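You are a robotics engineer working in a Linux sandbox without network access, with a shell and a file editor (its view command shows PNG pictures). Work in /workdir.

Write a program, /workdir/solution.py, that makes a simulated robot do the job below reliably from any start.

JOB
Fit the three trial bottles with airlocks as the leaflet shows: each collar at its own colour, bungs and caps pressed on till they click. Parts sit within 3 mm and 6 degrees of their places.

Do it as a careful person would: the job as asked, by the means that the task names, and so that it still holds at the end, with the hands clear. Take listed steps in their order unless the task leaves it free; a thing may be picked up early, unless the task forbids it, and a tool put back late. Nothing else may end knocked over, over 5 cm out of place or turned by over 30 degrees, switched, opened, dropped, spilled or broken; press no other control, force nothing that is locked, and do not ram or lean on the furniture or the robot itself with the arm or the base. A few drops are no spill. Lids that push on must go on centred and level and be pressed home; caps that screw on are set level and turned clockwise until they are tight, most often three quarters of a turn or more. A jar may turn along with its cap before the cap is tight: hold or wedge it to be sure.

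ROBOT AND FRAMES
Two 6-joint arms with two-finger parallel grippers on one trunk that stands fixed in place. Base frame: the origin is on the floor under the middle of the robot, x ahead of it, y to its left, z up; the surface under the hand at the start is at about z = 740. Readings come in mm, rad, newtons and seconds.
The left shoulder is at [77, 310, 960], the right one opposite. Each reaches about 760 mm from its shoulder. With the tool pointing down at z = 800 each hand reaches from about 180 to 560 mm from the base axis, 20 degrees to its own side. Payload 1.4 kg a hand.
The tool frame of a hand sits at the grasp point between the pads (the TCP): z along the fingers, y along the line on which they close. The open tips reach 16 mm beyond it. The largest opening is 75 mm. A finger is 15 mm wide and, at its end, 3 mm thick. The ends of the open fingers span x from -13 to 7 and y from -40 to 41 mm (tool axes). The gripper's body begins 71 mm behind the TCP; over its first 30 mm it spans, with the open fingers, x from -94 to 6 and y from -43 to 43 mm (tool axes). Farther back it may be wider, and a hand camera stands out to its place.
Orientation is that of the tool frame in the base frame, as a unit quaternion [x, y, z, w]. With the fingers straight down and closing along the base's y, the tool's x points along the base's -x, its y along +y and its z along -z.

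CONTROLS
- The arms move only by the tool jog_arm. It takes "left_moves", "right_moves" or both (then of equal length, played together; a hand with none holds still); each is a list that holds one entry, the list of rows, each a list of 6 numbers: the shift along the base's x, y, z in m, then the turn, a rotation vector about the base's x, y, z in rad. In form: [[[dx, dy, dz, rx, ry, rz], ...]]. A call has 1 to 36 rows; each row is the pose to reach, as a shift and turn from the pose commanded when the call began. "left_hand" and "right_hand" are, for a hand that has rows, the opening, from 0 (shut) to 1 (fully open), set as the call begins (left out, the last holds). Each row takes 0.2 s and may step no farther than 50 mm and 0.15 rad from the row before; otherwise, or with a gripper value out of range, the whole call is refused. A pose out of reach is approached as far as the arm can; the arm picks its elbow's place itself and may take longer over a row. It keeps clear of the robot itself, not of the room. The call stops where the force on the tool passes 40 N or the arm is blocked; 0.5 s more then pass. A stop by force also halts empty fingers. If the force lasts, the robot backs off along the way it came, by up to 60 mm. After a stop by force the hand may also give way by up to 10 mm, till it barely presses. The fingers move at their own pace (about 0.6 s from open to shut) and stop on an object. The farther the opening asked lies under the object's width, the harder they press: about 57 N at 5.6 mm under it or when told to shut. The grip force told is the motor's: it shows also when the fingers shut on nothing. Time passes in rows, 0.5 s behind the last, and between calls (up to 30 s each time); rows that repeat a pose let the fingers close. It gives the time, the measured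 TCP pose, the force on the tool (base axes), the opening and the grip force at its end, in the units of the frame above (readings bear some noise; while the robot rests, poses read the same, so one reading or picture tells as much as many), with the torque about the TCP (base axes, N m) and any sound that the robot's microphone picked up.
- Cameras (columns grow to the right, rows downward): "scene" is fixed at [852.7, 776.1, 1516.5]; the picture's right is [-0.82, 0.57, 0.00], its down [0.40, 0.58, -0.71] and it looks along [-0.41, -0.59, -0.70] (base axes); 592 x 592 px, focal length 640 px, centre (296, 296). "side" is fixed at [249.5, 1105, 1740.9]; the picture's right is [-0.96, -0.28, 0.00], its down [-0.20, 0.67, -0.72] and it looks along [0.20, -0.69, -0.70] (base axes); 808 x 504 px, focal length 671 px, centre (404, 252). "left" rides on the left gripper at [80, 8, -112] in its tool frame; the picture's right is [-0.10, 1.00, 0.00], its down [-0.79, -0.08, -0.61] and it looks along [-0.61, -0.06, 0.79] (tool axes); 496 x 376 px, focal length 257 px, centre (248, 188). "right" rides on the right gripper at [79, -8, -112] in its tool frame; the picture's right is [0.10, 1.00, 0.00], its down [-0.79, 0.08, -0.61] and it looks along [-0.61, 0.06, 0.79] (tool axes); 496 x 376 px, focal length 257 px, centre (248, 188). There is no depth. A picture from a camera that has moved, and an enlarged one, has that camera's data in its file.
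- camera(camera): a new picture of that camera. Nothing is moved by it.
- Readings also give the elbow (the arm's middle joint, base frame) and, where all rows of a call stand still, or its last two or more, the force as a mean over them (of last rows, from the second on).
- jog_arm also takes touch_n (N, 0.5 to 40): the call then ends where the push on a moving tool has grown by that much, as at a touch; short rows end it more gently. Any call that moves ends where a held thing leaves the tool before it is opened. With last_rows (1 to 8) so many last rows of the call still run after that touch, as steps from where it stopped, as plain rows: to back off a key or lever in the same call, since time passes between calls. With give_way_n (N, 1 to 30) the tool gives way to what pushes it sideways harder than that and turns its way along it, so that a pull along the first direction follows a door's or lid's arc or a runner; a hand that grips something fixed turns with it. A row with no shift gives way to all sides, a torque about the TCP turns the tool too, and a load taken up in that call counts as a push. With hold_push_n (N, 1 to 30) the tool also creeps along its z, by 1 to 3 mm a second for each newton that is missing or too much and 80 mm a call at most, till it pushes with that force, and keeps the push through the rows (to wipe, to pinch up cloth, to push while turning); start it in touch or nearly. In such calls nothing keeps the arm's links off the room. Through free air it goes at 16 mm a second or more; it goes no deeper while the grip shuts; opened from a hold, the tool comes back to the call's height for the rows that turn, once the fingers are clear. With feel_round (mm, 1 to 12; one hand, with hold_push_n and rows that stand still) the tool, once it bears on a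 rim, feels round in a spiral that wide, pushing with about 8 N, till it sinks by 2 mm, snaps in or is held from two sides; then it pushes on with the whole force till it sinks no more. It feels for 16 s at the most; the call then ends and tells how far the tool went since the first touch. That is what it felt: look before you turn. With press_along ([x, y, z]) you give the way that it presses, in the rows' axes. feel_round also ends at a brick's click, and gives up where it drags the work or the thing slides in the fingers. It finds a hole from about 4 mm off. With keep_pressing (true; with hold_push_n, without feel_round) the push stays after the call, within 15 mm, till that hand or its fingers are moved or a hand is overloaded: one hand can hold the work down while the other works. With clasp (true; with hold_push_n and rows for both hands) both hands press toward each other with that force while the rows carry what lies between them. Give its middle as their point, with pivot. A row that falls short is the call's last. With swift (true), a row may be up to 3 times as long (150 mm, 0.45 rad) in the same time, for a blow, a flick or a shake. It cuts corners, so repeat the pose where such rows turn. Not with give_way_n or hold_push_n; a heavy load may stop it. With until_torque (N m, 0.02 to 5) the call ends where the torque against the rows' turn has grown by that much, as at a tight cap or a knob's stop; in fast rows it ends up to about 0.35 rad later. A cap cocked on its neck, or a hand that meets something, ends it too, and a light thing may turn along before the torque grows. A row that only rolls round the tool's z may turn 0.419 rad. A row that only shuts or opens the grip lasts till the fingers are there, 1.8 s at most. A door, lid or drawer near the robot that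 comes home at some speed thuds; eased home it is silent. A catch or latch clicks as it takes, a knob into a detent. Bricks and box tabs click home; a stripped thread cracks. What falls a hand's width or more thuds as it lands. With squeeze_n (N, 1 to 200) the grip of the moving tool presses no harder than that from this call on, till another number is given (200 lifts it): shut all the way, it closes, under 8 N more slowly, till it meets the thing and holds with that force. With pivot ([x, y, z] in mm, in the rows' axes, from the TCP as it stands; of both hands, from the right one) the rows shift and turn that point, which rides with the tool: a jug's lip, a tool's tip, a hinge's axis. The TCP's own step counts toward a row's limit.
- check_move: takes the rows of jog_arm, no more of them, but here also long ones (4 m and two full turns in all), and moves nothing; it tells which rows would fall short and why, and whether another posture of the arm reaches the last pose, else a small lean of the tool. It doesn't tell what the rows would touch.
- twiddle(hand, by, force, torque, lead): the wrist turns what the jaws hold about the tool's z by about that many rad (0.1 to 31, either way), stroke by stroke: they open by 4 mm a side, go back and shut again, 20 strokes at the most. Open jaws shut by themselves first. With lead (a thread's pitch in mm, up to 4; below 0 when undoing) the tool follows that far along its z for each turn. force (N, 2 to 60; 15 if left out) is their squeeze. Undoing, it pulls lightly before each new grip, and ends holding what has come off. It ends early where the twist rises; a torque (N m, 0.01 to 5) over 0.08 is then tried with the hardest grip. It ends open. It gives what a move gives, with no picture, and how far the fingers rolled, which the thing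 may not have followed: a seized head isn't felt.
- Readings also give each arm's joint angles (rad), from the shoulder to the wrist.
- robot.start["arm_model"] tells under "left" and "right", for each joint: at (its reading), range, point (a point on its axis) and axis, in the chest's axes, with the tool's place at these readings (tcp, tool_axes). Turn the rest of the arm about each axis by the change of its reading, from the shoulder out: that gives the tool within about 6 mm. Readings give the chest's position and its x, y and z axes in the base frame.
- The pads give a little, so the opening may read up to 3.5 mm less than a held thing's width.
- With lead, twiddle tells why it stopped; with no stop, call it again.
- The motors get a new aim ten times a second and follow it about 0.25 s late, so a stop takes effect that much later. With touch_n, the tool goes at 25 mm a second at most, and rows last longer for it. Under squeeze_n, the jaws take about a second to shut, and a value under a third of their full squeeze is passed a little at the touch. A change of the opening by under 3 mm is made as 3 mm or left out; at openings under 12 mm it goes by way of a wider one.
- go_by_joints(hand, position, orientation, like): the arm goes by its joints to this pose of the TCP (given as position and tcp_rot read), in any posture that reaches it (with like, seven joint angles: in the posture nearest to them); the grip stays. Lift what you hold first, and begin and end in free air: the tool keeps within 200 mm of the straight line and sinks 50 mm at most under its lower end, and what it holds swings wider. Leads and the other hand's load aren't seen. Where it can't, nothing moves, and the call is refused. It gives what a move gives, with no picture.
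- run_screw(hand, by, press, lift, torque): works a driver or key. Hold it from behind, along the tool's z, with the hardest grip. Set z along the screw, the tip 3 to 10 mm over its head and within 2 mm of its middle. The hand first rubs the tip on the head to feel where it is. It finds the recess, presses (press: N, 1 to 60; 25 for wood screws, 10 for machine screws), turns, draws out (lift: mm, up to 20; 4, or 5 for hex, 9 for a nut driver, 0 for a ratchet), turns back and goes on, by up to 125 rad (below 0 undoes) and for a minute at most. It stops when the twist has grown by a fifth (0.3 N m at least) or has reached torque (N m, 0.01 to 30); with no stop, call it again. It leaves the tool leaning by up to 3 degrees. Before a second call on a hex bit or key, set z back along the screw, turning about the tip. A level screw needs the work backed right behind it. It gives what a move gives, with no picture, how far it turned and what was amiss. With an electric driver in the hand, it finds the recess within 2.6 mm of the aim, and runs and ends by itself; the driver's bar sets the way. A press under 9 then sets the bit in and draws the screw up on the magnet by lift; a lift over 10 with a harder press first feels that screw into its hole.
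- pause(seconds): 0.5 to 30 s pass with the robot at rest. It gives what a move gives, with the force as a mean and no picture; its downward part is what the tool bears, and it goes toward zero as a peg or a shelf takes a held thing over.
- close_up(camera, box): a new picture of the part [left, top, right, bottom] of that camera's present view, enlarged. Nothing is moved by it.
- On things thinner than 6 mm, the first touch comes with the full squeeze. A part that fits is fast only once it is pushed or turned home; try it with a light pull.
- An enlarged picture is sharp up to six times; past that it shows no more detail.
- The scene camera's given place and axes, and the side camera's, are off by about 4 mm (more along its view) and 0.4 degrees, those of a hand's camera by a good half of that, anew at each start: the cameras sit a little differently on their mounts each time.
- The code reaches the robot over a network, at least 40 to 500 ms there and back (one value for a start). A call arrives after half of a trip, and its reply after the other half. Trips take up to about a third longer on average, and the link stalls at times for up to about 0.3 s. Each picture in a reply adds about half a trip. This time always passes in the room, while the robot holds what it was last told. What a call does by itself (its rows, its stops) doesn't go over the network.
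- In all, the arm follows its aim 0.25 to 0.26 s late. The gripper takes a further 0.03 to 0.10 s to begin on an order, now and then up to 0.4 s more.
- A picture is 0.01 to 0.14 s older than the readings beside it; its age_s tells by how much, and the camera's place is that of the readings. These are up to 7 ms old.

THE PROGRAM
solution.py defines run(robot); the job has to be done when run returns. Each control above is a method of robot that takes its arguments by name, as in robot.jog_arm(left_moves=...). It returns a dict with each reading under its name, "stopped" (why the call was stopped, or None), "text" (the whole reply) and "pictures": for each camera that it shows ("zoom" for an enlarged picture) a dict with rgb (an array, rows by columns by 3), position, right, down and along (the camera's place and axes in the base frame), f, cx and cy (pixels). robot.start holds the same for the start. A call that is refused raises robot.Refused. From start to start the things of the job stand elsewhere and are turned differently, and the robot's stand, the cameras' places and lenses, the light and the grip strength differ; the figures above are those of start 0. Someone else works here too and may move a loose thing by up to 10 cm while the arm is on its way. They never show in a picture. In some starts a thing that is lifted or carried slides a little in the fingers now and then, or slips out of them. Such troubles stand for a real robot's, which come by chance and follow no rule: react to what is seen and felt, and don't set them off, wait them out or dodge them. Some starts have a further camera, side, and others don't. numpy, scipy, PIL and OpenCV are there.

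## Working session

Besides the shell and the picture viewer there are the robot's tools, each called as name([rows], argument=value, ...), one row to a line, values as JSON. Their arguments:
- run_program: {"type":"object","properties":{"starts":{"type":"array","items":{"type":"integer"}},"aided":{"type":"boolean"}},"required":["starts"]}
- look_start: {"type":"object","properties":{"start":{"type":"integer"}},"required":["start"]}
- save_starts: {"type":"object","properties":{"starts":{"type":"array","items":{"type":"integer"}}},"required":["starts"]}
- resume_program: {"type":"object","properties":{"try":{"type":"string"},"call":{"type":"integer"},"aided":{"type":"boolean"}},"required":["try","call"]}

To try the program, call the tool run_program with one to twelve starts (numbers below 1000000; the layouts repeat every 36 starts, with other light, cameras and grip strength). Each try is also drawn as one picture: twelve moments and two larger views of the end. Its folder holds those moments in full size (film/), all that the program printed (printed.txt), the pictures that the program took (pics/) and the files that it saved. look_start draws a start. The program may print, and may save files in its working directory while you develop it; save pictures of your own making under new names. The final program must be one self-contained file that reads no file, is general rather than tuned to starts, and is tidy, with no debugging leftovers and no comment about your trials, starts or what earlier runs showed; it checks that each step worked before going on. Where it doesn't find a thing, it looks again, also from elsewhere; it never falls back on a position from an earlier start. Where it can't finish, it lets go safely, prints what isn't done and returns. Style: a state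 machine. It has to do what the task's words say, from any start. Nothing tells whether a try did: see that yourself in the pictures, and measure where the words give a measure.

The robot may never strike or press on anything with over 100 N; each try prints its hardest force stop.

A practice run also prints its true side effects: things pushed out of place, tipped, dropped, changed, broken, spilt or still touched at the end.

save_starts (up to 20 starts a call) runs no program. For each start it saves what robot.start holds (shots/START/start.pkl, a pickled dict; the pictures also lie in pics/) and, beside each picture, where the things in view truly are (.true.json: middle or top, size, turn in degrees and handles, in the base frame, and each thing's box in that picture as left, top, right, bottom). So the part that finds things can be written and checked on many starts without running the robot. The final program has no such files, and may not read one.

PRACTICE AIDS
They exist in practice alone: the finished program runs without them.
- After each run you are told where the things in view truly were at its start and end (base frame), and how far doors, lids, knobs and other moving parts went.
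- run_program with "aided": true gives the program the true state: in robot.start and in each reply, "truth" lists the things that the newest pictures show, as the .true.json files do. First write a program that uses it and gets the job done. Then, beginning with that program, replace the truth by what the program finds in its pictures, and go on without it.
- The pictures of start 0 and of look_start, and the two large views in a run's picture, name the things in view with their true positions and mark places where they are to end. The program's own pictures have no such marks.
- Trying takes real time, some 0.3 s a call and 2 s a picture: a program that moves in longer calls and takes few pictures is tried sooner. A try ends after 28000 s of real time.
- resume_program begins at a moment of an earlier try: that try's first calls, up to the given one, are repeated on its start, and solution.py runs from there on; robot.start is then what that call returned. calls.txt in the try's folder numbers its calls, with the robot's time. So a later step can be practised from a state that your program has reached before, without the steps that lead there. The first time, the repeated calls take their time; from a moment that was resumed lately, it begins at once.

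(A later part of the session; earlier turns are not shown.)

```bash
cd /workdir; cat src/40_robot* src/55_bench*
```

```text
# ---------------------------------------------------------------------------------------------
# The robot: kinematics, cameras and arms
# ---------------------------------------------------------------------------------------------

SHOULDER_REACH, UPPER_ARM, FOREARM, WRIST = 20.0, 264.0, np.array([-60.0, 0, 245]), 74.0
TOOL = np.array([44, 0, 166.3])
JOINT_LIMITS = np.array([[-2.0, -1.45, 0.45, -1.5, -1.4, -2.02], [2.0, 2.0, 2.95, 1.5, 1.4, 2.02]])
COMPLIANCE = np.array([0.2, 0.2, 0.24, 3.0, 4.8, 4.8]) * DEG  # per N m
RUN_UP = np.array([0.4, 0.9, 1.4, 1.8, 1.4, 1.4]) * DEG       # takes up the friction's slack


class Hitch(Exception):
    """A step did not work."""


class Lost(Hitch):
    """A part is not where it should be."""

    def __init__(self, part, how):
        super().__init__(f"the {part.kind} {how}")
        self.part = part


def link_poses(joints):
    """Poses of the upper arm, forearm, wrist and tool in the shoulder's frame."""
    swing, lift, elbow, pitch, yaw, roll = np.moveaxis(joints, -1, 0)
    upper = turn(UP, swing) @ shift(SHOULDER_REACH * EX) @ turn(EY, lift)
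    fore = upper @ shift(UPPER_ARM * UP) @ turn(EY, elbow)
    wrist = fore @ shift(FOREARM) @ turn(EY, pitch) @ shift(WRIST * UP)
    return upper, fore, wrist, wrist @ turn(EX, yaw) @ turn(UP, roll) @ shift(TOOL)


def stretch(elbow):
    """How far the wrist is from the shoulder."""
    return norm(apply(turn(EY, elbow), FOREARM) + UPPER_ARM * UP)


def joints_for(tool):
    """The elbow-up joint angles for tool poses in the shoulder's frame; straight if too far."""
    wrist = apply(tool, -TOOL)
    swing = np.arctan2(wrist[..., 1], wrist[..., 0])
    axes = turn(UP, -swing) @ tool
    pitch = np.arctan2(axes[..., 0, 2], axes[..., 2, 2]) % (2 * np.pi)
    out = norm(wrist[..., :2]) - SHOULDER_REACH - WRIST * np.sin(pitch)
    rise, fore = wrist[..., 2] - WRIST * np.cos(pitch), norm(FOREARM)
    bend = np.arccos(np.clip((out ** 2 + rise ** 2 - UPPER_ARM ** 2 - fore ** 2)
                             / (2 * UPPER_ARM * fore), -1, 1))
    lift = np.arctan2(out, rise) - np.arctan2(fore * np.sin(bend), UPPER_ARM + fore * np.cos(bend))
    elbow = bend - np.arctan2(FOREARM[0], FOREARM[2])
    return np.stack([swing, lift, elbow, pitch - lift - elbow,
                     np.arcsin(np.clip(-axes[..., 1, 2], -1, 1)),
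                     np.arctan2(axes[..., 1, 0], axes[..., 1, 1])], -1)


class Camera:
    """A fixed camera. The errors of its told pose are learnt from sightings of the stand."""

    spread = np.r_[[5.0] * 3, [0.4 * DEG] * 3]

    def __init__(self, robot, name):
        self.robot, self.name = robot, name
        self.first = robot.start["pictures"][name]
        self.errors, self.sightings = np.zeros(len(self.spread)), []

    def told(self):
        return camera_pose(self.first)

    def corrected(self, told, errors):
        return nudge(told, errors)

    def learn(self, view, seen, stand):
        """Take in that the stand was fitted as `seen` in a view of this camera."""
        floor = np.diag(np.r_[[0.4] * 3, [0.15 * DEG] * 3] ** 2)
        weight = np.linalg.cholesky(np.linalg.inv(seen.covariance + floor)).T
        self.sightings.append((camera_pose(view.picture), inverse(view.pose) @ seen.thing.pose,
                               stand.pose, weight))

        def misfit(scaled):
            return np.concatenate([scaled] + [
                weight @ twist_between(truth, self.corrected(told, scaled * self.spread) @ relative)
                for told, relative, truth, weight in self.sightings])

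        solution = least_squares(misfit, self.errors / self.spread, loss="soft_l1", f_scale=2.5)
        self.errors = solution.x * self.spread

    def present(self):
        """A view with the camera's present pose, to aim with."""
        return View(self.first, self.corrected(self.told(), self.errors))

    def take(self, window=None):
        """A new picture: all of it, or the window [left, top, right, bottom] enlarged."""
        if window is None:
            picture = self.robot.camera(camera=self.name)["pictures"][self.name]
        else:
            window = [int(round(edge)) for edge in window]
            picture = self.robot.close_up(camera=self.name, box=window)["pictures"]["zoom"]
        return View(picture, self.corrected(camera_pose(picture), self.errors))

    def window(self, points, border):
        """The window that shows these points with a border in mm, or None if they are outside."""
        view = self.present()
        pixels, middle = view.project(points), points.mean(0)
        if not view.shows(middle[None])[0]:
            return None
        low, high = pixels.min(0), pixels.max(0)
        half = ((high - low) / 2 + border * view.scale(middle)) / view.size
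        half = np.clip(half.max(), 1 / 12, 1 / 2) * view.size
        centre = np.clip((low + high) / 2, half, view.size - half)
        return np.r_[centre - half, centre + half]


class Arm(Camera):
    """An arm with its hand camera. Joint angles are as read; poses are true ones.

    Its errors are those of the joint readings, of the shoulder's place and lean, of the tool's
    place and of the camera's lean. Friction makes each joint trail its aim; the moves allow for it.
    """

    spread = np.r_[np.array([1, 1, 1, 4, 1.5, 3]) * DEG, [18.0] * 3, [0.6 * DEG] * 2,
                   [1.5] * 3, [0.25 * DEG] * 3]

    def __init__(self, robot, name):
        super().__init__(robot, name)
        self.side = 1 if name == "left" else -1
        self.shoulder = np.array(robot.start["chest position"]) + [60, 300 * self.side, 0]
        self.read(robot.start)
        self.told_mount = self.mount = inverse(self.read_pose(self.joints)) @ camera_pose(self.first)
        self.aim, self.adrift, self.trim = self.joints, True, np.zeros(3)
        self.held, self.held_width, self.snaps = None, 0.0, 0
        self.play = np.array([0.08, 0.22, 0.15, 0.45, 0.5, 0.5]) * DEG

    def read(self, reply):
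        rotation = Rotation.from_quat(reply[f"{self.name}_tcp_rot"]).as_rotvec()
        self.joints = joints_for(shift(reply[f"{self.name}_position"] - self.shoulder) @ turn(rotation))
        self.width = reply[f"{self.name}_gripper_width"]
        self.reply = reply

    def read_pose(self, joints):
        return shift(self.shoulder) @ link_poses(joints)[-1]

    def base(self, errors):
        return shift(self.shoulder + errors[6:9] + self.trim) @ turn(np.r_[errors[9:11], 0])

    def told(self):
        return self.read_pose(self.joints) @ self.told_mount

    def corrected(self, told, errors):
        joints = joints_for(shift(-self.shoulder) @ told @ inverse(self.told_mount))
        tool = self.base(errors) @ link_poses(joints + errors[:6])[-1]
        return tool @ nudge(np.eye(4), errors[11:]) @ self.mount

    def check_mount(self):
        """Learn where the camera truly sits from the edges of the open fingers."""
        view = View(self.take().picture, self.told_mount)
        view.doubt = 0.01
        guesses = [Thing("fingers", OPEN_FINGERS, shift(deeper * view.pose[:3, 2])) for deeper in range(-8, 9, 2)]
        seen = best_fit(guesses, [view], 6, leeway(3, 1e-4), (2, 1.5, 1, 1))
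        if seen.match > 0.55:
            self.mount = inverse(seen.thing.pose) @ self.told_mount
        return seen.match > 0.55

    def pose(self, joints=None):
        joints = self.joints if joints is None else joints
        return self.base(self.errors) @ link_poses(joints + self.errors[:6])[-1] @ shift(self.errors[11:14])

    def solve(self, poses):
        """The joint angles for tool poses, and the room left to their limits.

        The room is in rad, or in tenths of a metre by which the arm could still stretch.
        """
        true = joints_for(inverse(self.base(self.errors)) @ poses @ shift(-self.errors[11:14]))
        joints = true - self.errors[:6]
        low, high = np.minimum(joints, true), np.maximum(joints, true)
        room = np.minimum(low - JOINT_LIMITS[0], JOINT_LIMITS[1] - high).min(-1)
        return joints, np.minimum(room, (stretch(JOINT_LIMITS[0, 2]) - stretch(low[..., 2])) / 100)

    def balls(self, joints, opening):
        """The centres and radii of balls that fill the arm, finger tips first."""
        hand = np.vstack([FINGER_BALLS, FINGER_BALLS * [1, -1, 1, 1], HAND_BALLS,
                          CAMERA_BALL * [1, self.side, 1, 1]])
        groups = (hand, WRIST_BALLS, FOREARM_BALLS, UPPER_ARM_BALLS)
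        upper, fore, wrist, tool = (self.base(self.errors) @ link for link in link_poses(joints + self.errors[:6]))
        links = (tool @ shift(self.errors[11:14]), wrist, fore, upper)
        centres = np.concatenate([apply(link, group[:, :3]) for link, group in zip(links, groups)], -2)
        outward, count = (tool[..., :3, 1] * np.asarray(opening)[..., None] / 2)[..., None, :], len(FINGER_BALLS)
        centres[..., :count, :] += outward
        centres[..., count:2 * count, :] -= outward
        return centres, np.vstack(groups)[:, 3]

    def bulk(self, joints=None):
        """The arm as an obstacle: as it stands now, or at these joint angles."""
        balls = self.balls(self.joints if joints is None else joints, self.width)
        return Thing("arm", Balls(np.column_stack(balls)), np.eye(4))

    def fingers(self):
        return [Thing("finger", block, self.pose() @ shift(side * self.width / 2 * EY))
                for side, blocks in FINGER_BLOCKS.items() for block in blocks]

    def load(self):
        """The held part, where it is now."""
        return self.held.at(self.pose() @ self.held.pose)

    def jog(self, path, **options):
        """Play one row for each set of joint angles; returns whether all were played."""
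        for first in range(0, len(path), 36):
            start, piece = self.read_pose(self.aim), np.array(path[first:first + 36])
            rows = [(twist_between(start, pose) * [1e-3, 1e-3, 1e-3, 1, 1, 1]).tolist()
                    for pose in self.read_pose(piece)]
            self.read(self.robot.jog_arm(**{f"{self.name}_moves": [rows]}, **options))
            self.snaps += "snap" in self.reply["text"]
            stopped = self.reply["stopped"] or "out of reach" in self.reply["text"]
            self.aim, self.adrift = (self.joints, True) if stopped else (piece[-1], self.adrift)
            if self.held is not None and self.width < 0.7 * self.held_width:
                part, self.held = self.load(), None
                raise Lost(part, "slipped out of the grip")
            if stopped:
                return False
        return True

    def timed(self, corners, pace):
        """Rows through these joint angles, at most `pace` mm apart and eased at every corner."""
        rows = []
        for start, end in zip(corners, corners[1:]):
            poses = self.read_pose(np.linspace(start, end, 13))
            steps = np.array([twist_between(a, b) for a, b in zip(poses, poses[1:])])
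            length = 12 * max(norm(steps[:, :3]).max(), 330 * norm(steps[:, 3:]).max())
            count = int(length / pace) + 1 + (length > pace)
            strides = np.minimum(np.minimum(np.arange(count), np.arange(count)[::-1]) + 0.5, 1)
            rows += list(start + (np.cumsum(strides) / strides.sum())[:, None] * (end - start))
        return rows

    def go(self, corners, pace=42.0, touching=False):
        """Move through joint angles, aiming past the last by the friction's lag.

        A move that ends in free air shows where the motors' aim truly lies, and what the lag is.
        """
        corners = [self.joints] + list(corners)
        heading = np.tanh((corners[-1] - corners[-2]) / (0.12 * DEG))
        aim = corners[-1] + self.play * heading
        if not self.jog(self.timed([self.aim] + corners[1:-1] + [aim], pace) + [aim]):
            return False
        missed = corners[-1] - self.joints
        if touching:
            return True
        if self.adrift:
            self.aim, self.adrift = self.aim - missed, False
        elif pace < 12:
            missed = np.clip(missed, -DEG, DEG) * heading ** 2
            self.aim = self.aim - 0.4 * missed
            self.play = np.clip(self.play + 0.1 * missed * heading, 0.03 * DEG, DEG)
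        return True

    def glide(self, pose, pace=14.0, touching=False):
        """Move the tool straight to a pose, as far as the joints allow; False if it was stopped."""
        start = self.pose()
        twist = twist_between(start, pose)
        shares = np.linspace(0, 1, 21)
        room = self.solve(np.array([nudge(start, share * twist) for share in shares]))[1]
        share = shares[np.cumprod(room >= min(room[0], 0) - 0.005) > 0][-1]
        shares = np.linspace(0, share, int(share * norm(twist[:3]) / 25) + 2)[1:]
        return self.go(self.solve(np.array([nudge(start, part * twist) for part in shares]))[0], pace, touching)

    def short_of(self, pose):
        """The way from where the tool is to a pose."""
        return pose[:3, 3] - self.pose()[:3, 3]

    def settle(self, pose, tolerance):
        """Glide to a pose in free air, and again while the tool stays off it."""
        for _ in range(3):
            if not self.glide(pose, 8):
                return False
            if norm(self.short_of(pose)) < tolerance:
                break
        return True

    def descend(self, pose):
        """Come down on a pose with every joint running one way, so that each lags as it did last time."""
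        joints, above = self.solve(np.array([pose, shift(18 * UP) @ pose]))[0]
        run_up = np.where(above - joints > -0.1 * DEG, 1, -1) * np.maximum(abs(above - joints), RUN_UP)
        aim = self.aim + joints - self.joints
        return self.jog(self.timed([self.aim, aim + run_up, aim + run_up], 12)
                        + self.timed([aim + run_up, aim, aim], 5))

    def creep(self, way, pace=4.0):
        """Go on in a straight line, keeping the lag that the joints have."""
        poses = shift(np.outer(np.linspace(0, 1, int(norm(way) / pace) + 2), way)) @ self.pose()
        aims = self.aim + self.solve(poses)[0] - self.joints
        return self.jog([*aims[1:], aims[-1]])

    def leaning_aim(self, tip, force):
        """The aim at which a point of the tool, held where it is, pushes with a force."""
        levers = (apply(self.pose(self.joints + 1e-4 * np.eye(6)), tip) - apply(self.pose(), tip)) / 1e-4
        return self.aim + COMPLIANCE * (levers @ force) * 1e-3

    def grip(self, opening, squeeze=200):
        """Set the fingers, with the aim eased so that the arm stays where it is."""
        if opening > 0:
            self.held = None
        eased = self.aim + np.clip(self.joints - self.aim, -self.play, self.play)
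        self.jog([eased], squeeze_n=squeeze, **{f"{self.name}_hand": min(float(opening) / OPEN, 1.0)})
class Bench:
    """What is known of the things on the table."""

    def __init__(self):
        self.trunk, self.furniture, self.stand = TRUNK, UNSURVEYED, None
        self.loose, self.fitted, self.unsure = [], {}, []

    def things(self):
        if self.furniture is UNSURVEYED:
            return UNSURVEYED
        return self.furniture + [self.stand] + list(self.fitted.values()) + self.loose

    def obstacles(self):
        return self.trunk + [TABLE] + self.things()

    def seat(self, kind, colour):
        """The pose in which a part belongs on the bottle of this colour."""
        if kind == "stand":
            return self.stand.pose @ shift(WELLS[colour])
        return self.seat(PARTS[kind].base, colour) @ shift(PARTS[kind].rise * UP)

    def base(self, kind, colour):
        return self.stand if kind == "bottle" else self.fitted[PARTS[kind].base, colour]

    def seat_on(self, pose, job):
        """The seat for a job, given the pose in which its base is seen."""
        return pose @ inverse(self.base(*job).pose) @ self.seat(*job)

    def mark_fitted(self, kind, colour):
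        self.fitted[kind, colour] = Thing(kind, PARTS[kind].shape, self.seat(kind, colour))

    def take_in(self, found):
        """Note parts that were found: as fitted if they just sit in a seat that is due, else as loose."""
        for thing in found:
            jobs = [job for job in self.due() if job[0] == thing.kind and not PARTS[thing.kind].clicks
                    and norm(thing.place - self.seat(*job)[:3, 3]) < 6 and thing.axis[2] > np.cos(8 * DEG)]
            if jobs:
                self.mark_fitted(*jobs[0])
            else:
                self.loose.append(thing)

    def follow_stand(self, views):
        """Move the stand, with all that is on it, if these views show it somewhere else."""
        carried = {job: thing.at(inverse(self.stand.pose) @ thing.pose) for job, thing in self.fitted.items()}
        views = [view for view in views if view.shows(self.stand.corners).mean() > 0.6]
        for guess, view in itertools.product((self.stand, None), views):
            seen = find_stand(view, guess, carried=carried.values())
            if seen is not None:
                stand = on_table(seen.thing, view)
                if norm(stand.corners - self.stand.corners).max() > 10:
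                    self.stand = stand
                    self.fitted = {job: thing.at(stand.pose @ thing.pose) for job, thing in carried.items()}
                return

    def unfitted(self):
        return [job for step in LEAFLET_STEPS for job in step if job not in self.fitted]

    def due(self):
        """What is left of the first leaflet step that isn't finished."""
        step = next((step for step in LEAFLET_STEPS if not set(step) <= set(self.fitted)), [])
        return [job for job in step if job not in self.fitted]

    def bounds(self):
        """The corners of the area where parts may lie."""
        front = self.furniture[5].place - [170, 0, 0]
        return np.array([front[0], front[1] - 1000]), np.array([front[0] + 560, front[1] + 90])

    def free_spots(self, without, count=9):
        """Level places with room round them, spread over the boards and the table between."""
        boards = self.furniture[:2]
        corners = np.vstack([board.corners for board in boards])
        outline = cv2.convexHull(np.float32(corners[:, :2]))
        spots = grid(*(np.arange(corners[:, k].min(), corners[:, k].max(), 15) for k in (0, 1)), [TABLE_TOP])
        spots = spots[[cv2.pointPolygonTest(outline, tuple(spot[:2]), True) > 25 for spot in spots]]
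        inside = np.max([(board.shape.corners.max(0) - abs(apply(inverse(board.pose), spots)))[:, :2].min(1)
                         for board in boards], axis=0)
        spots[:, 2] += 10 * (inside > 0)
        others = [thing for thing in self.things() if thing.kind != "board" and thing is not without]
        room = np.minimum(abs(inside) + 8, clearance((spots + 10 * UP)[:, None], 0, others, 70.0))
        chosen = []
        while len(chosen) < count and room.max() > without.shape.radius + 12:
            chosen.append(spots[room.argmax()])
            room[norm(spots - chosen[-1]) < 65] = 0
        return chosen
```

```bash
cd /workdir; cat src/50_finding* src/60_planning*
```

```text
# ---------------------------------------------------------------------------------------------
# Finding things
# ---------------------------------------------------------------------------------------------

# Each colour's bounds in hue (degrees), saturation and value.
COLOURS = {
    "red label": ((-20, 13), (0.2, 1), (95, 256)), "yellow label": ((42, 65), (0.4, 1), (90, 256)),
    "green label": ((85, 175), (0.16, 1), (70, 256)), "brown": ((0, 34), (0.28, 0.8), (25, 170)),
    "wood": ((26, 50), (0.2, 0.6), (135, 256)), "orange": ((17, 36), (0.62, 1), (150, 256)),
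    "red": ((-18, 12), (0.42, 1), (110, 256)), "yellow": ((40, 62), (0.6, 1), (110, 256)),
    "green": ((95, 165), (0.3, 1), (70, 256)), "blue": ((200, 245), (0.25, 1), (70, 256)),
    "amber": ((-25, 22), (0.55, 1), (0, 115))}
PLAN_CELL, PLAN_CORNER, PLAN_SIZE = 3.0, np.array([0.0, -600.0]), (360, 540)
PLAN_CELLS = PLAN_CORNER + PLAN_CELL * np.stack(np.indices(PLAN_SIZE), -1)


def standing_out(view, image, table, steps):
    """By how much an image exceeds both its surroundings and its level on the bare table."""
    level = np.median(image[table]) if table.any() else np.median(image)
    width = 2 * int(np.clip(42 * view.scale(view.on_level(view.size / 2, TABLE_TOP)), 20, 120)) + 1
    around = cv2.medianBlur(np.clip((image - level) * steps, 0, 255).astype(np.uint8), width)
    return image - level - around / steps


def coloured(view, colour):
    """The mask of the pixels that have a named colour."""
    hue, saturation, value = view.hsv
    if colour in COLOURS:
        hues, saturations, values = COLOURS[colour]
        return (((hue - hues[0]) % 360 < hues[1] - hues[0]) & (saturation >= saturations[0])
                & (saturation <= saturations[1]) & (value >= values[0]) & (value < values[1]))
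    red, green, blue = cv2.split(np.log(view.smooth + 4))
    table = (value > 90) & (saturation < 0.17)
    if colour == "white":
        return (standing_out(view, blue, table, 250) > 0.1) & (saturation < 0.22)
    tint = cv2.GaussianBlur(1.5 * green - red - 0.5 * blue, (0, 0), 1.2)
    return (standing_out(view, tint, table, 1000) > 0.03) & (value > 70) & (saturation < 0.45)


def plan_of(views, colour, level):
    """For each cell of a plan at some level, the share of the views that show a colour there."""
    cells, total = np.dstack([PLAN_CELLS, np.full(PLAN_SIZE, level)]), 0
    for view in views:
        marks = np.dstack([coloured(view, colour), view.hsv[2] > 45]).astype(np.float32)
        total = total + sample(marks, view.project(cells))
    return total[..., 0] / np.maximum(total[..., 1], np.maximum(total[..., 0], 1))


def plan_guess(views, patches, headings, allowed=True):
    """The pose on the table at which patches of (colour, xs, ys, height, weight) match best."""
    half = int(max(np.hypot(np.abs(xs).max(), np.abs(ys).max()) for _, xs, ys, _, _ in patches) / PLAN_CELL) + 1
    patterns = {}
    for colour, xs, ys, height, weight in patches:
        pattern = patterns.setdefault((colour, height), np.zeros((2 * half + 1,) * 2, np.float32))
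        patch = pattern[tuple(slice(*np.int32(np.round(np.array(ends) / PLAN_CELL + half + 0.5)))
                              for ends in (xs, ys))]
        patch += weight / patch.size
    plans = {(colour, height): plan_of(views, colour, TABLE_TOP + height) for colour, height in patterns}
    guesses = []
    for heading in headings:
        turning = cv2.getRotationMatrix2D((half, half), heading / DEG, 1)
        scores = allowed * sum(cv2.filter2D(plans[key], -1, cv2.warpAffine(pattern, turning, pattern.shape),
                                            borderType=cv2.BORDER_CONSTANT) for key, pattern in patterns.items())
        guesses.append((scores.max(), *PLAN_CELLS.reshape(-1, 2)[scores.argmax()], heading))
    _, x, y, heading = max(guesses)
    return leaning([x, y, TABLE_TOP], heading)


def find_stand(view, guess=None, lean=0.0, carried=()):
    """The stand's Fit in a view whose camera may lean by `lean`, or None. `carried` is in its frame."""
    if guess is None:
        patches = [("brown", (-126, 126), (-22, 42), 30, 1)] + [
            (f"{colour} label", (x - 28, x + 28), (y - 8, y + 8), 30, 1) for colour, (x, y, _) in LABELS.items()]
        guess = Thing("stand", STAND, plan_guess([view], patches, np.arange(0, 360, 4) * DEG) @ shift(15 * UP))
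    leans = np.linspace(-lean, lean, 1 + 2 * int(np.ceil(lean / (3.5 * DEG))))
    guesses = [guess.at(nudge(guess.pose, np.r_[farther * (guess.place - view.eye), x, y, heading]))
               for farther in (leans if lean else (-0.015, 0, 0.015)) for x in leans for y in leans
               for heading in np.array([-1.7, 0, 1.7]) * DEG]
    others = [thing.at(guess.pose @ thing.pose) for thing in carried]
    seen = best_fit(guesses, [view], 9, leeway(10, 3 * DEG), (3, 2.5, 2, 1.5, 1.5, 1, 1), others)
    return seen if seen.match > 0.5 and seen.seen > 600 else None


def on_table(stand, view):
    """The stand set level on the table, where a view shows its top."""
    top = view.on_level(view.project(apply(stand.pose, 15 * UP)), TABLE_TOP + 30)
    return stand.at(leaning(top - 15 * UP, np.arctan2(stand.pose[1, 0], stand.pose[0, 0])))


def find_furniture(views, stand):
    """The two boards, the rack, the leaflet and the other kit's things."""
    def settled(kind, shape, pose):
        coarse = [view.around(pose[:3, 3], shape.bound + 20, 0.6) for view in views
                  if view.shows(apply(pose, shape.corners)).any()]
        shifts = np.pad(square(7) * 2.0, ((0, 0), (0, 1)))
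        guess = max((best_shift(Thing(kind, shape, pose @ turn(UP, heading)), shifts, coarse)
                     for heading in np.arange(-3, 4, 1.5) * DEG), key=lambda thing: thing.score)
        return fit(guess, leeway((4, 4, 0.5), (1e-4, 1e-4, DEG)), views, (4, 3, 2, 1.5, 1), [stand]).thing

    def near(x, y):
        return norm(PLAN_CELLS - stand.place[:2] - [x, y]) < 190

    headings, found = np.arange(-21, 22, 3) * DEG, []
    for shape, side in ((LEFT_BOARD, 1), (RIGHT_BOARD, -1)):
        x, y, _ = shape.corners.max(0)
        patches = [("wood", (-x, x), (-y, y), 10, 2), ("wood", (-x - 24, x + 24), (-y - 24, y + 24), 10, -1.3)]
        found.append(settled("board", shape, plan_guess(views, patches, headings, near(0, 280 * side)) @ shift(5 * UP)))
    found.append(Thing("rack", RACK, found[1].pose @ RACK_ON_BOARD))
    patches = []
    for colour, up, ys in (("brown", 46, (-199, -75)), ("brown", 36, (-35, 35)), ("brown", 220, (90, 180)),
                           ("blue", 48, (-106, -88)), ("blue", 48, (-146, -128)), ("blue", 48, (-186, -168))):
        x, _, z = apply(LEAFLET_FACE, up * EX)
        patches.append((colour, (x - 6, x + 6), ys, z, 1))
    found.append(settled("leaflet", LEAFLET, plan_guess(views, patches, headings, near(230, 20))))
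    patches = [("orange", (-27, 27), (-27, 27), 12, 2), ("red", (255, 295), (-20, 20), 6, 1),
               ("green label", (-110, 270), (50, 110), 0, 1)]
    ring = settled("kit", OTHER_KIT[1][0], plan_guess(views, patches, [0], near(-40, 500)) @ shift(7 * UP))
    return found + [Thing("kit", shape, shift(ring.place * [1, 1, 0] + TABLE_TOP * UP + place))
                    for shape, place in OTHER_KIT]


def solid(things):
    """Those things whose shapes are known well enough to tell what they hide."""
    return [thing for thing in things if thing.kind != "kit"]


def resting(kind, place, heading, tilt):
    """A part with its lowest point on the level of a place."""
    thing = Thing(kind, PARTS[kind].shape, leaning(place, heading, tilt))
    radius, height = thing.shape.start.T
    return thing.at(shift(max(radius * np.sin(tilt) - height * np.cos(tilt)) * UP) @ thing.pose)


def flipped(thing):
    return thing.at(thing.pose @ turn(EX, np.pi))


def close_views(views, thing, radius, scale, count=5):
    """The sharpest views that show a thing, cut down to its surroundings."""
    showing = [view for view in views if view.shows(apply(thing.pose, thing.shape.fill[::5])).mean() > 0.4]
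    showing.sort(key=lambda view: -view.scale(thing.place))
    return [view.around(thing.place, thing.shape.bound + radius, scale) for view in showing[:count]]


def recognise(kind, view, marks, pixel, views, others):
    """The part of this kind that best fits the marked blob round a pixel of one view."""
    part, guesses = PARTS[kind], []
    bound, middle = part.shape.bound, view.on_level(pixel, TABLE_TOP + 5 + part.shape.height / 2)
    scale = 24 / bound
    coarse = view.around(middle, 1.8 * bound, scale, marks)
    for tilt in np.array(part.tilts) * DEG:
        for heading in np.linspace(0, 2 * np.pi, int(20 * np.sin(tilt) + 1.5), endpoint=False):
            guess = resting(kind, (TABLE_TOP + 5) * UP, heading, tilt)
            guess.pose[:3, 3] = view.on_level(pixel, guess.place[2])
            guesses.append(coarse.slide(guess, 0.55 * bound + 3, others))
    guesses.sort(key=lambda guess: -guess.score)
    guesses = guesses[:7] + [guess for guess in guesses[7:] if guess.axis[2] > 0.999]
    coarse = close_views(views, guesses[0], 45, scale)
    towards = (view.eye - middle) / (view.eye - middle)[2]
    guesses = sorted((best_shift(guess, np.arange(-12, 36, 1.2 / scale)[:, None] * towards, coarse, others)
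                      for guess in guesses), key=lambda guess: -guess.score)
    thing = laid_down(guesses[:3], views, others)
    thing.score -= 0.01 * min(abs(hovering(thing, others)), 12)
    return thing


def laid_down(guesses, views, others):
    """The part that fits best from these guesses, resting on what is beneath it, and scored."""
    seen = refine(guesses, views, others)
    near = close_views(views, seen.thing, 25, 70 / seen.thing.shape.bound)
    if near:
        seen = fit(grounded(seen.thing, others), leeway((6, 6, 0.3), 2 * DEG), near, (2, 1.5, 1), others)
    return Thing(seen.thing.kind, seen.thing.shape, seen.thing.pose, merit(seen))


def refine(guesses, views, others):
    """The best Fit of a part from these guesses, also trying it the other way up."""
    bound, prior = guesses[0].shape.bound, leeway(5, 12 * DEG)
    near = close_views(views, guesses[0], 25, 70 / bound)
    if not near:
        return Fit(guesses[0], 0, 0, None)
    reaches = np.array([3, 2.2, 1.6, 1.2, 0.8]) * max(bound / 30, 0.8)
    best = max((fit(guess, prior, near, reaches, others) for guess in guesses), key=merit)
    if best.thing.axis[2] < 0.8 and guesses[0].shape is not COLLAR:
        best = max(best, fit(flipped(best.thing), prior, near, reaches, others), key=merit)
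    return best


def look_closely(thing, views, others):
    """The Fit of a part that lies about where it is thought to, from a near first view."""
    bound, towards = thing.shape.bound, unit(views[0].eye - thing.place)
    coarse = views[0].around(thing.place, bound + 20, 30 / bound)
    poses = [nudge(thing.pose, np.r_[nearer * towards, turns * 9 * DEG]) for nearer in (-7, 0, 7)
             for turns in np.vstack([np.zeros(3), np.eye(3), -np.eye(3)])]
    guesses = sorted((coarse.slide(thing.at(pose), 13, others) for pose in poses), key=lambda guess: -guess.score)
    seen = refine(guesses[:2], views, others)
    return fit(seen.thing, leeway(3, 5 * DEG), views, (1, 0.7, 0.5), others)


def grounded(thing, others):
    """A part stood straight if it nearly is, and let down on what lies just beneath it."""
    if thing.axis[2] > np.cos(3 * DEG):
        thing = thing.at(shift(thing.place))
    gap = hovering(thing, others)
    return thing.at(shift(-gap * UP) @ thing.pose) if abs(gap) < 15 else thing


def hovering(thing, others):
    """How far a part would have to sink to rest on the table, a board, the rack or the stand."""
    points, gaps = apply(thing.pose, thing.shape.surface(5)), []
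    for border in (-7, -2, 4):
        levels = np.full(len(points), TABLE_TOP)
        for support in (other for other in others if other.kind in ("board", "rack", "stand")):
            local, top = apply(inverse(support.pose), points), support.corners[:, 2].max()
            above = (abs(local[:, :2]) < support.shape.corners.max(0)[:2] + border).all(1)
            levels = np.where(above & (thing.place[2] > top - 5), np.maximum(levels, top), levels)
        gaps.append((points[:, 2] - levels).min())
    return min(gaps, key=abs)


def merit(seen):
    """A fit's match, less where few edges were in sight."""
    return seen.match * seen.seen / (seen.seen + seen.thing.shape.bound)


def erase(marks, view, thing, border=4):
    """Unmark the pixels that a thing covers."""
    if ((thing.corners - view.eye) @ view.pose[:3, 2]).min() > 20:
        hull = cv2.convexHull(np.int32(view.project(thing.corners)))
        cv2.fillConvexPoly(marks, hull, 0)
        cv2.polylines(marks, [hull], True, 0, int(2 * border * view.scale(thing.place)) + 1)


def likeliest_blob(views, marks, part, bounds):
    """The marked blob that is most like a whole part: its view's number, middle and pixels."""
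    best, likeness = None, 0.1
    for k, view in enumerate(views):
        _, labels, stats, middles = cv2.connectedComponentsWithStats(marks[k])
        for i in np.flatnonzero(stats[1:, 4] > 25) + 1:
            place, (left, top, width, height, area) = view.on_level(middles[i], TABLE_TOP + 20), stats[i]
            share = area / view.scale(place) ** 2 / part.area
            whole = min(left, top, *(view.size - [left + width, top + height])) > 0
            rank = min(share, 1, 9 / share ** 2) * min(view.scale(place), 1.5) * (1 if whole else 0.5)
            if rank > likeness and (place[:2] > bounds[0]).all() and (place[:2] < bounds[1]).all():
                best, likeness = (k, middles[i], labels == i), rank
    return best


def find_parts(wanted, views, known, bounds, hints=()):
    """Parts of the wanted kinds (a list, with repeats) that the known things don't account for.

    The hints are tried first, then the coloured blobs. Doubtful finds make up what is missing.
    """
    wanted, found, doubtful = list(wanted), [], []

    def take(thing, doubt=False):
        """Count a find in if it is wanted, is clear enough, and isn't one of those found before."""
        new = (thing.kind in wanted and thing.score > PARTS[thing.kind].sure / (1 + doubt)
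               and all(norm(other.place - thing.place) > 9 and other.distance(thing.place) > 8 * doubt
                       for other in found))
        if new:
            found.append(thing)
            wanted.remove(thing.kind)
        return new

    for hint in hints:
        take(laid_down([hint], views, solid(known + found)))
    for colour in dict.fromkeys(part.colour for kind, part in PARTS.items() if kind in wanted):
        marks = [cv2.morphologyEx(coloured(view, colour).astype(np.uint8), cv2.MORPH_OPEN, np.ones((2, 2)))
                 for view in views]
        for (view, mask), thing in itertools.product(zip(views, marks), known + found):
            if thing.kind not in ("board", "rack") and (colour != "amber" or thing.kind in ("stand", "bottle")):
                erase(mask, view, thing)
        for _ in range(4 * sum(PARTS[kind].colour == colour for kind in wanted) + 3):
            kinds = [kind for kind in dict.fromkeys(wanted) if PARTS[kind].colour == colour]
            blob = likeliest_blob(views, marks, PARTS[kinds[0]], bounds) if kinds else None
            if blob is None:
                break
            k, pixel, pixels = blob
            thing = max((recognise(kind, views[k], marks[k], pixel, views, solid(known + found)) for kind in kinds),
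                        key=lambda thing: thing.score)
            if take(thing):
                for view, mask in zip(views, marks):
                    erase(mask, view, thing)
            else:
                doubtful.append(thing)
            if thing not in found or marks[k][pixels].mean() > 0.7:
                marks[k][pixels] = 0
    for thing in sorted(doubtful, key=lambda thing: -thing.score):
        take(thing, doubt=True)
    return found
# ---------------------------------------------------------------------------------------------
# Planning: viewpoints, paths, grasps and routes
# ---------------------------------------------------------------------------------------------

JOINT_LEVERS = np.array([450, 420, 330, 230, 170, 110])
SIGHT = turn(EY, -14 * DEG)
RANDOM = np.random.default_rng(0)


def travel(start, end):
    """A measure in mm of how far the arm moves between two sets of joint angles."""
    return norm((end - start) * JOINT_LEVERS)


class Space:
    """The free space of an arm among obstacles, with its fingers as they are and what it holds."""

    def __init__(self, arm, obstacles):
        self.arm, self.obstacles, held = arm, obstacles, arm.held
        self.load = np.zeros((0, 3)) if held is None else apply(held.pose, held.shape.surface(9))

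    def gaps(self, joints, enough=30.0):
        centres, radii = self.arm.balls(joints, self.arm.width)
        moving, hand = len(radii) - len(UPPER_ARM_BALLS), slice(2 * len(FINGER_BALLS) - 4, -13)
        own = norm(centres[:, hand, None] - centres[:, None, moving:]) - radii[hand, None] - radii[moving:]
        centres = np.concatenate([centres[:, :moving], apply(self.arm.pose(joints), self.load)], -2)
        radii = np.r_[radii[:moving], np.ones(len(self.load))]
        return np.minimum(clearance(centres, radii, self.obstacles, enough), own.min((1, 2)) + 5)

    def free(self, start, end, margin):
        """Whether the straight way keeps the margin, or near a tighter end about as much as it."""
        length = travel(start, end)
        far = np.linspace(0, length, int(length / 14) + 3)
        gaps = self.gaps(start + far[:, None] / max(length, 1e-6) * (end - start))
        needed = np.minimum(gaps[0] + 0.15 * far, gaps[-1] + 0.15 * (length - far)) - 1
        return (gaps >= np.minimum(needed, margin)).all()

    def detours(self, ends, count):
        """Clear waypoints: above and behind the ends, and at random round about them."""
        poses = self.arm.pose(ends)
        raised = [shift(up * UP) @ poses @ shift(-back * UP)
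                  for up, back in ((50, 0), (110, 0), (180, 0), (0, 60), (60, 60), (130, 80))]
        joints, room = self.arm.solve(np.concatenate(raised))
        mixed = ends[0] + RANDOM.uniform(-0.1, 1.1, (count, 6)) * (ends[1] - ends[0])
        mixed += RANDOM.normal([0, -0.35, 0, 0.2, 0, 0], [0.25, 0.25, 0.35, 0.35, 0.25, 0.3], (count, 6))
        joints = np.vstack([joints[room > 0], mixed[self.arm.solve(self.arm.pose(mixed))[1] > 0.03]])
        return joints[self.gaps(joints) > 22]

    def path(self, start, end, margin):
        """The corners of a short free way, or None."""
        if self.free(start, end, margin):
            return [end]
        for count in (30, 120):
            nodes = np.vstack([start, end, self.detours(np.array([start, end]), count)])
            lengths, checked = travel(nodes[:, None], nodes) + 60, set()
            for _ in range(150):
                total, before = dijkstra(lengths, indices=1, return_predecessors=True)
                if not np.isfinite(total[0]):
                    break
                way = [0]
                while way[-1] != 1:
                    way.append(before[way[-1]])
                for a, b in zip(way, way[1:]):
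                    if (a, b) not in checked and not self.free(nodes[a], nodes[b], margin):
                        lengths[a, b] = lengths[b, a] = np.inf
                        break
                    checked.add((a, b))
                else:
                    return list(nodes[way[1:]])
        return None

    def viewpoints(self, points, distances, slants, past=12.0):
        """Clear postures that have these points before the camera: joints, share shown, slant.

        What stands within `past` of a point isn't counted as hiding it.
        """
        headings, rolls = np.arange(16) * np.pi / 8, np.arange(12) * np.pi / 6
        distance, slant, heading, roll = np.reshape(np.meshgrid(distances, slants, headings, rolls), (4, -1))
        sights = (leaning(points.mean(0), heading, np.pi - slant) @ turn(UP, roll)
                  @ shift(-distance[:, None] * UP))
        joints, room = self.arm.solve(sights @ inverse(shift(self.arm.mount[:3, 3]) @ SIGHT))
        usable = np.flatnonzero(room > 0.05)
        usable = usable[self.gaps(joints[usable]) > 22]
        cameras = self.arm.pose(joints[usable]) @ self.arm.mount
        local = apply(inverse(cameras), points)
        across, down = np.moveaxis(local[..., :2] / local[..., 2:], -1, 0)
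        shown = (abs(across) < 0.93) & (abs(down) < 0.7) & (local[..., 2] > 0)
        shown &= (down < -0.15) | (abs(across) > 0.5 + 0.6 * down)
        rays = cameras[:, None, :3, 3] - points
        rays = points + past * unit(rays) + np.linspace(0, 0.6, 16)[:, None, None, None] * rays
        solid = [thing for thing in self.obstacles if thing.kind not in ("unknown", "table")]
        shown &= (clearance(rays[..., None, :], 0, solid, 1.0) > 0).all(0)
        return joints[usable], shown.mean(1), slant[usable]
```

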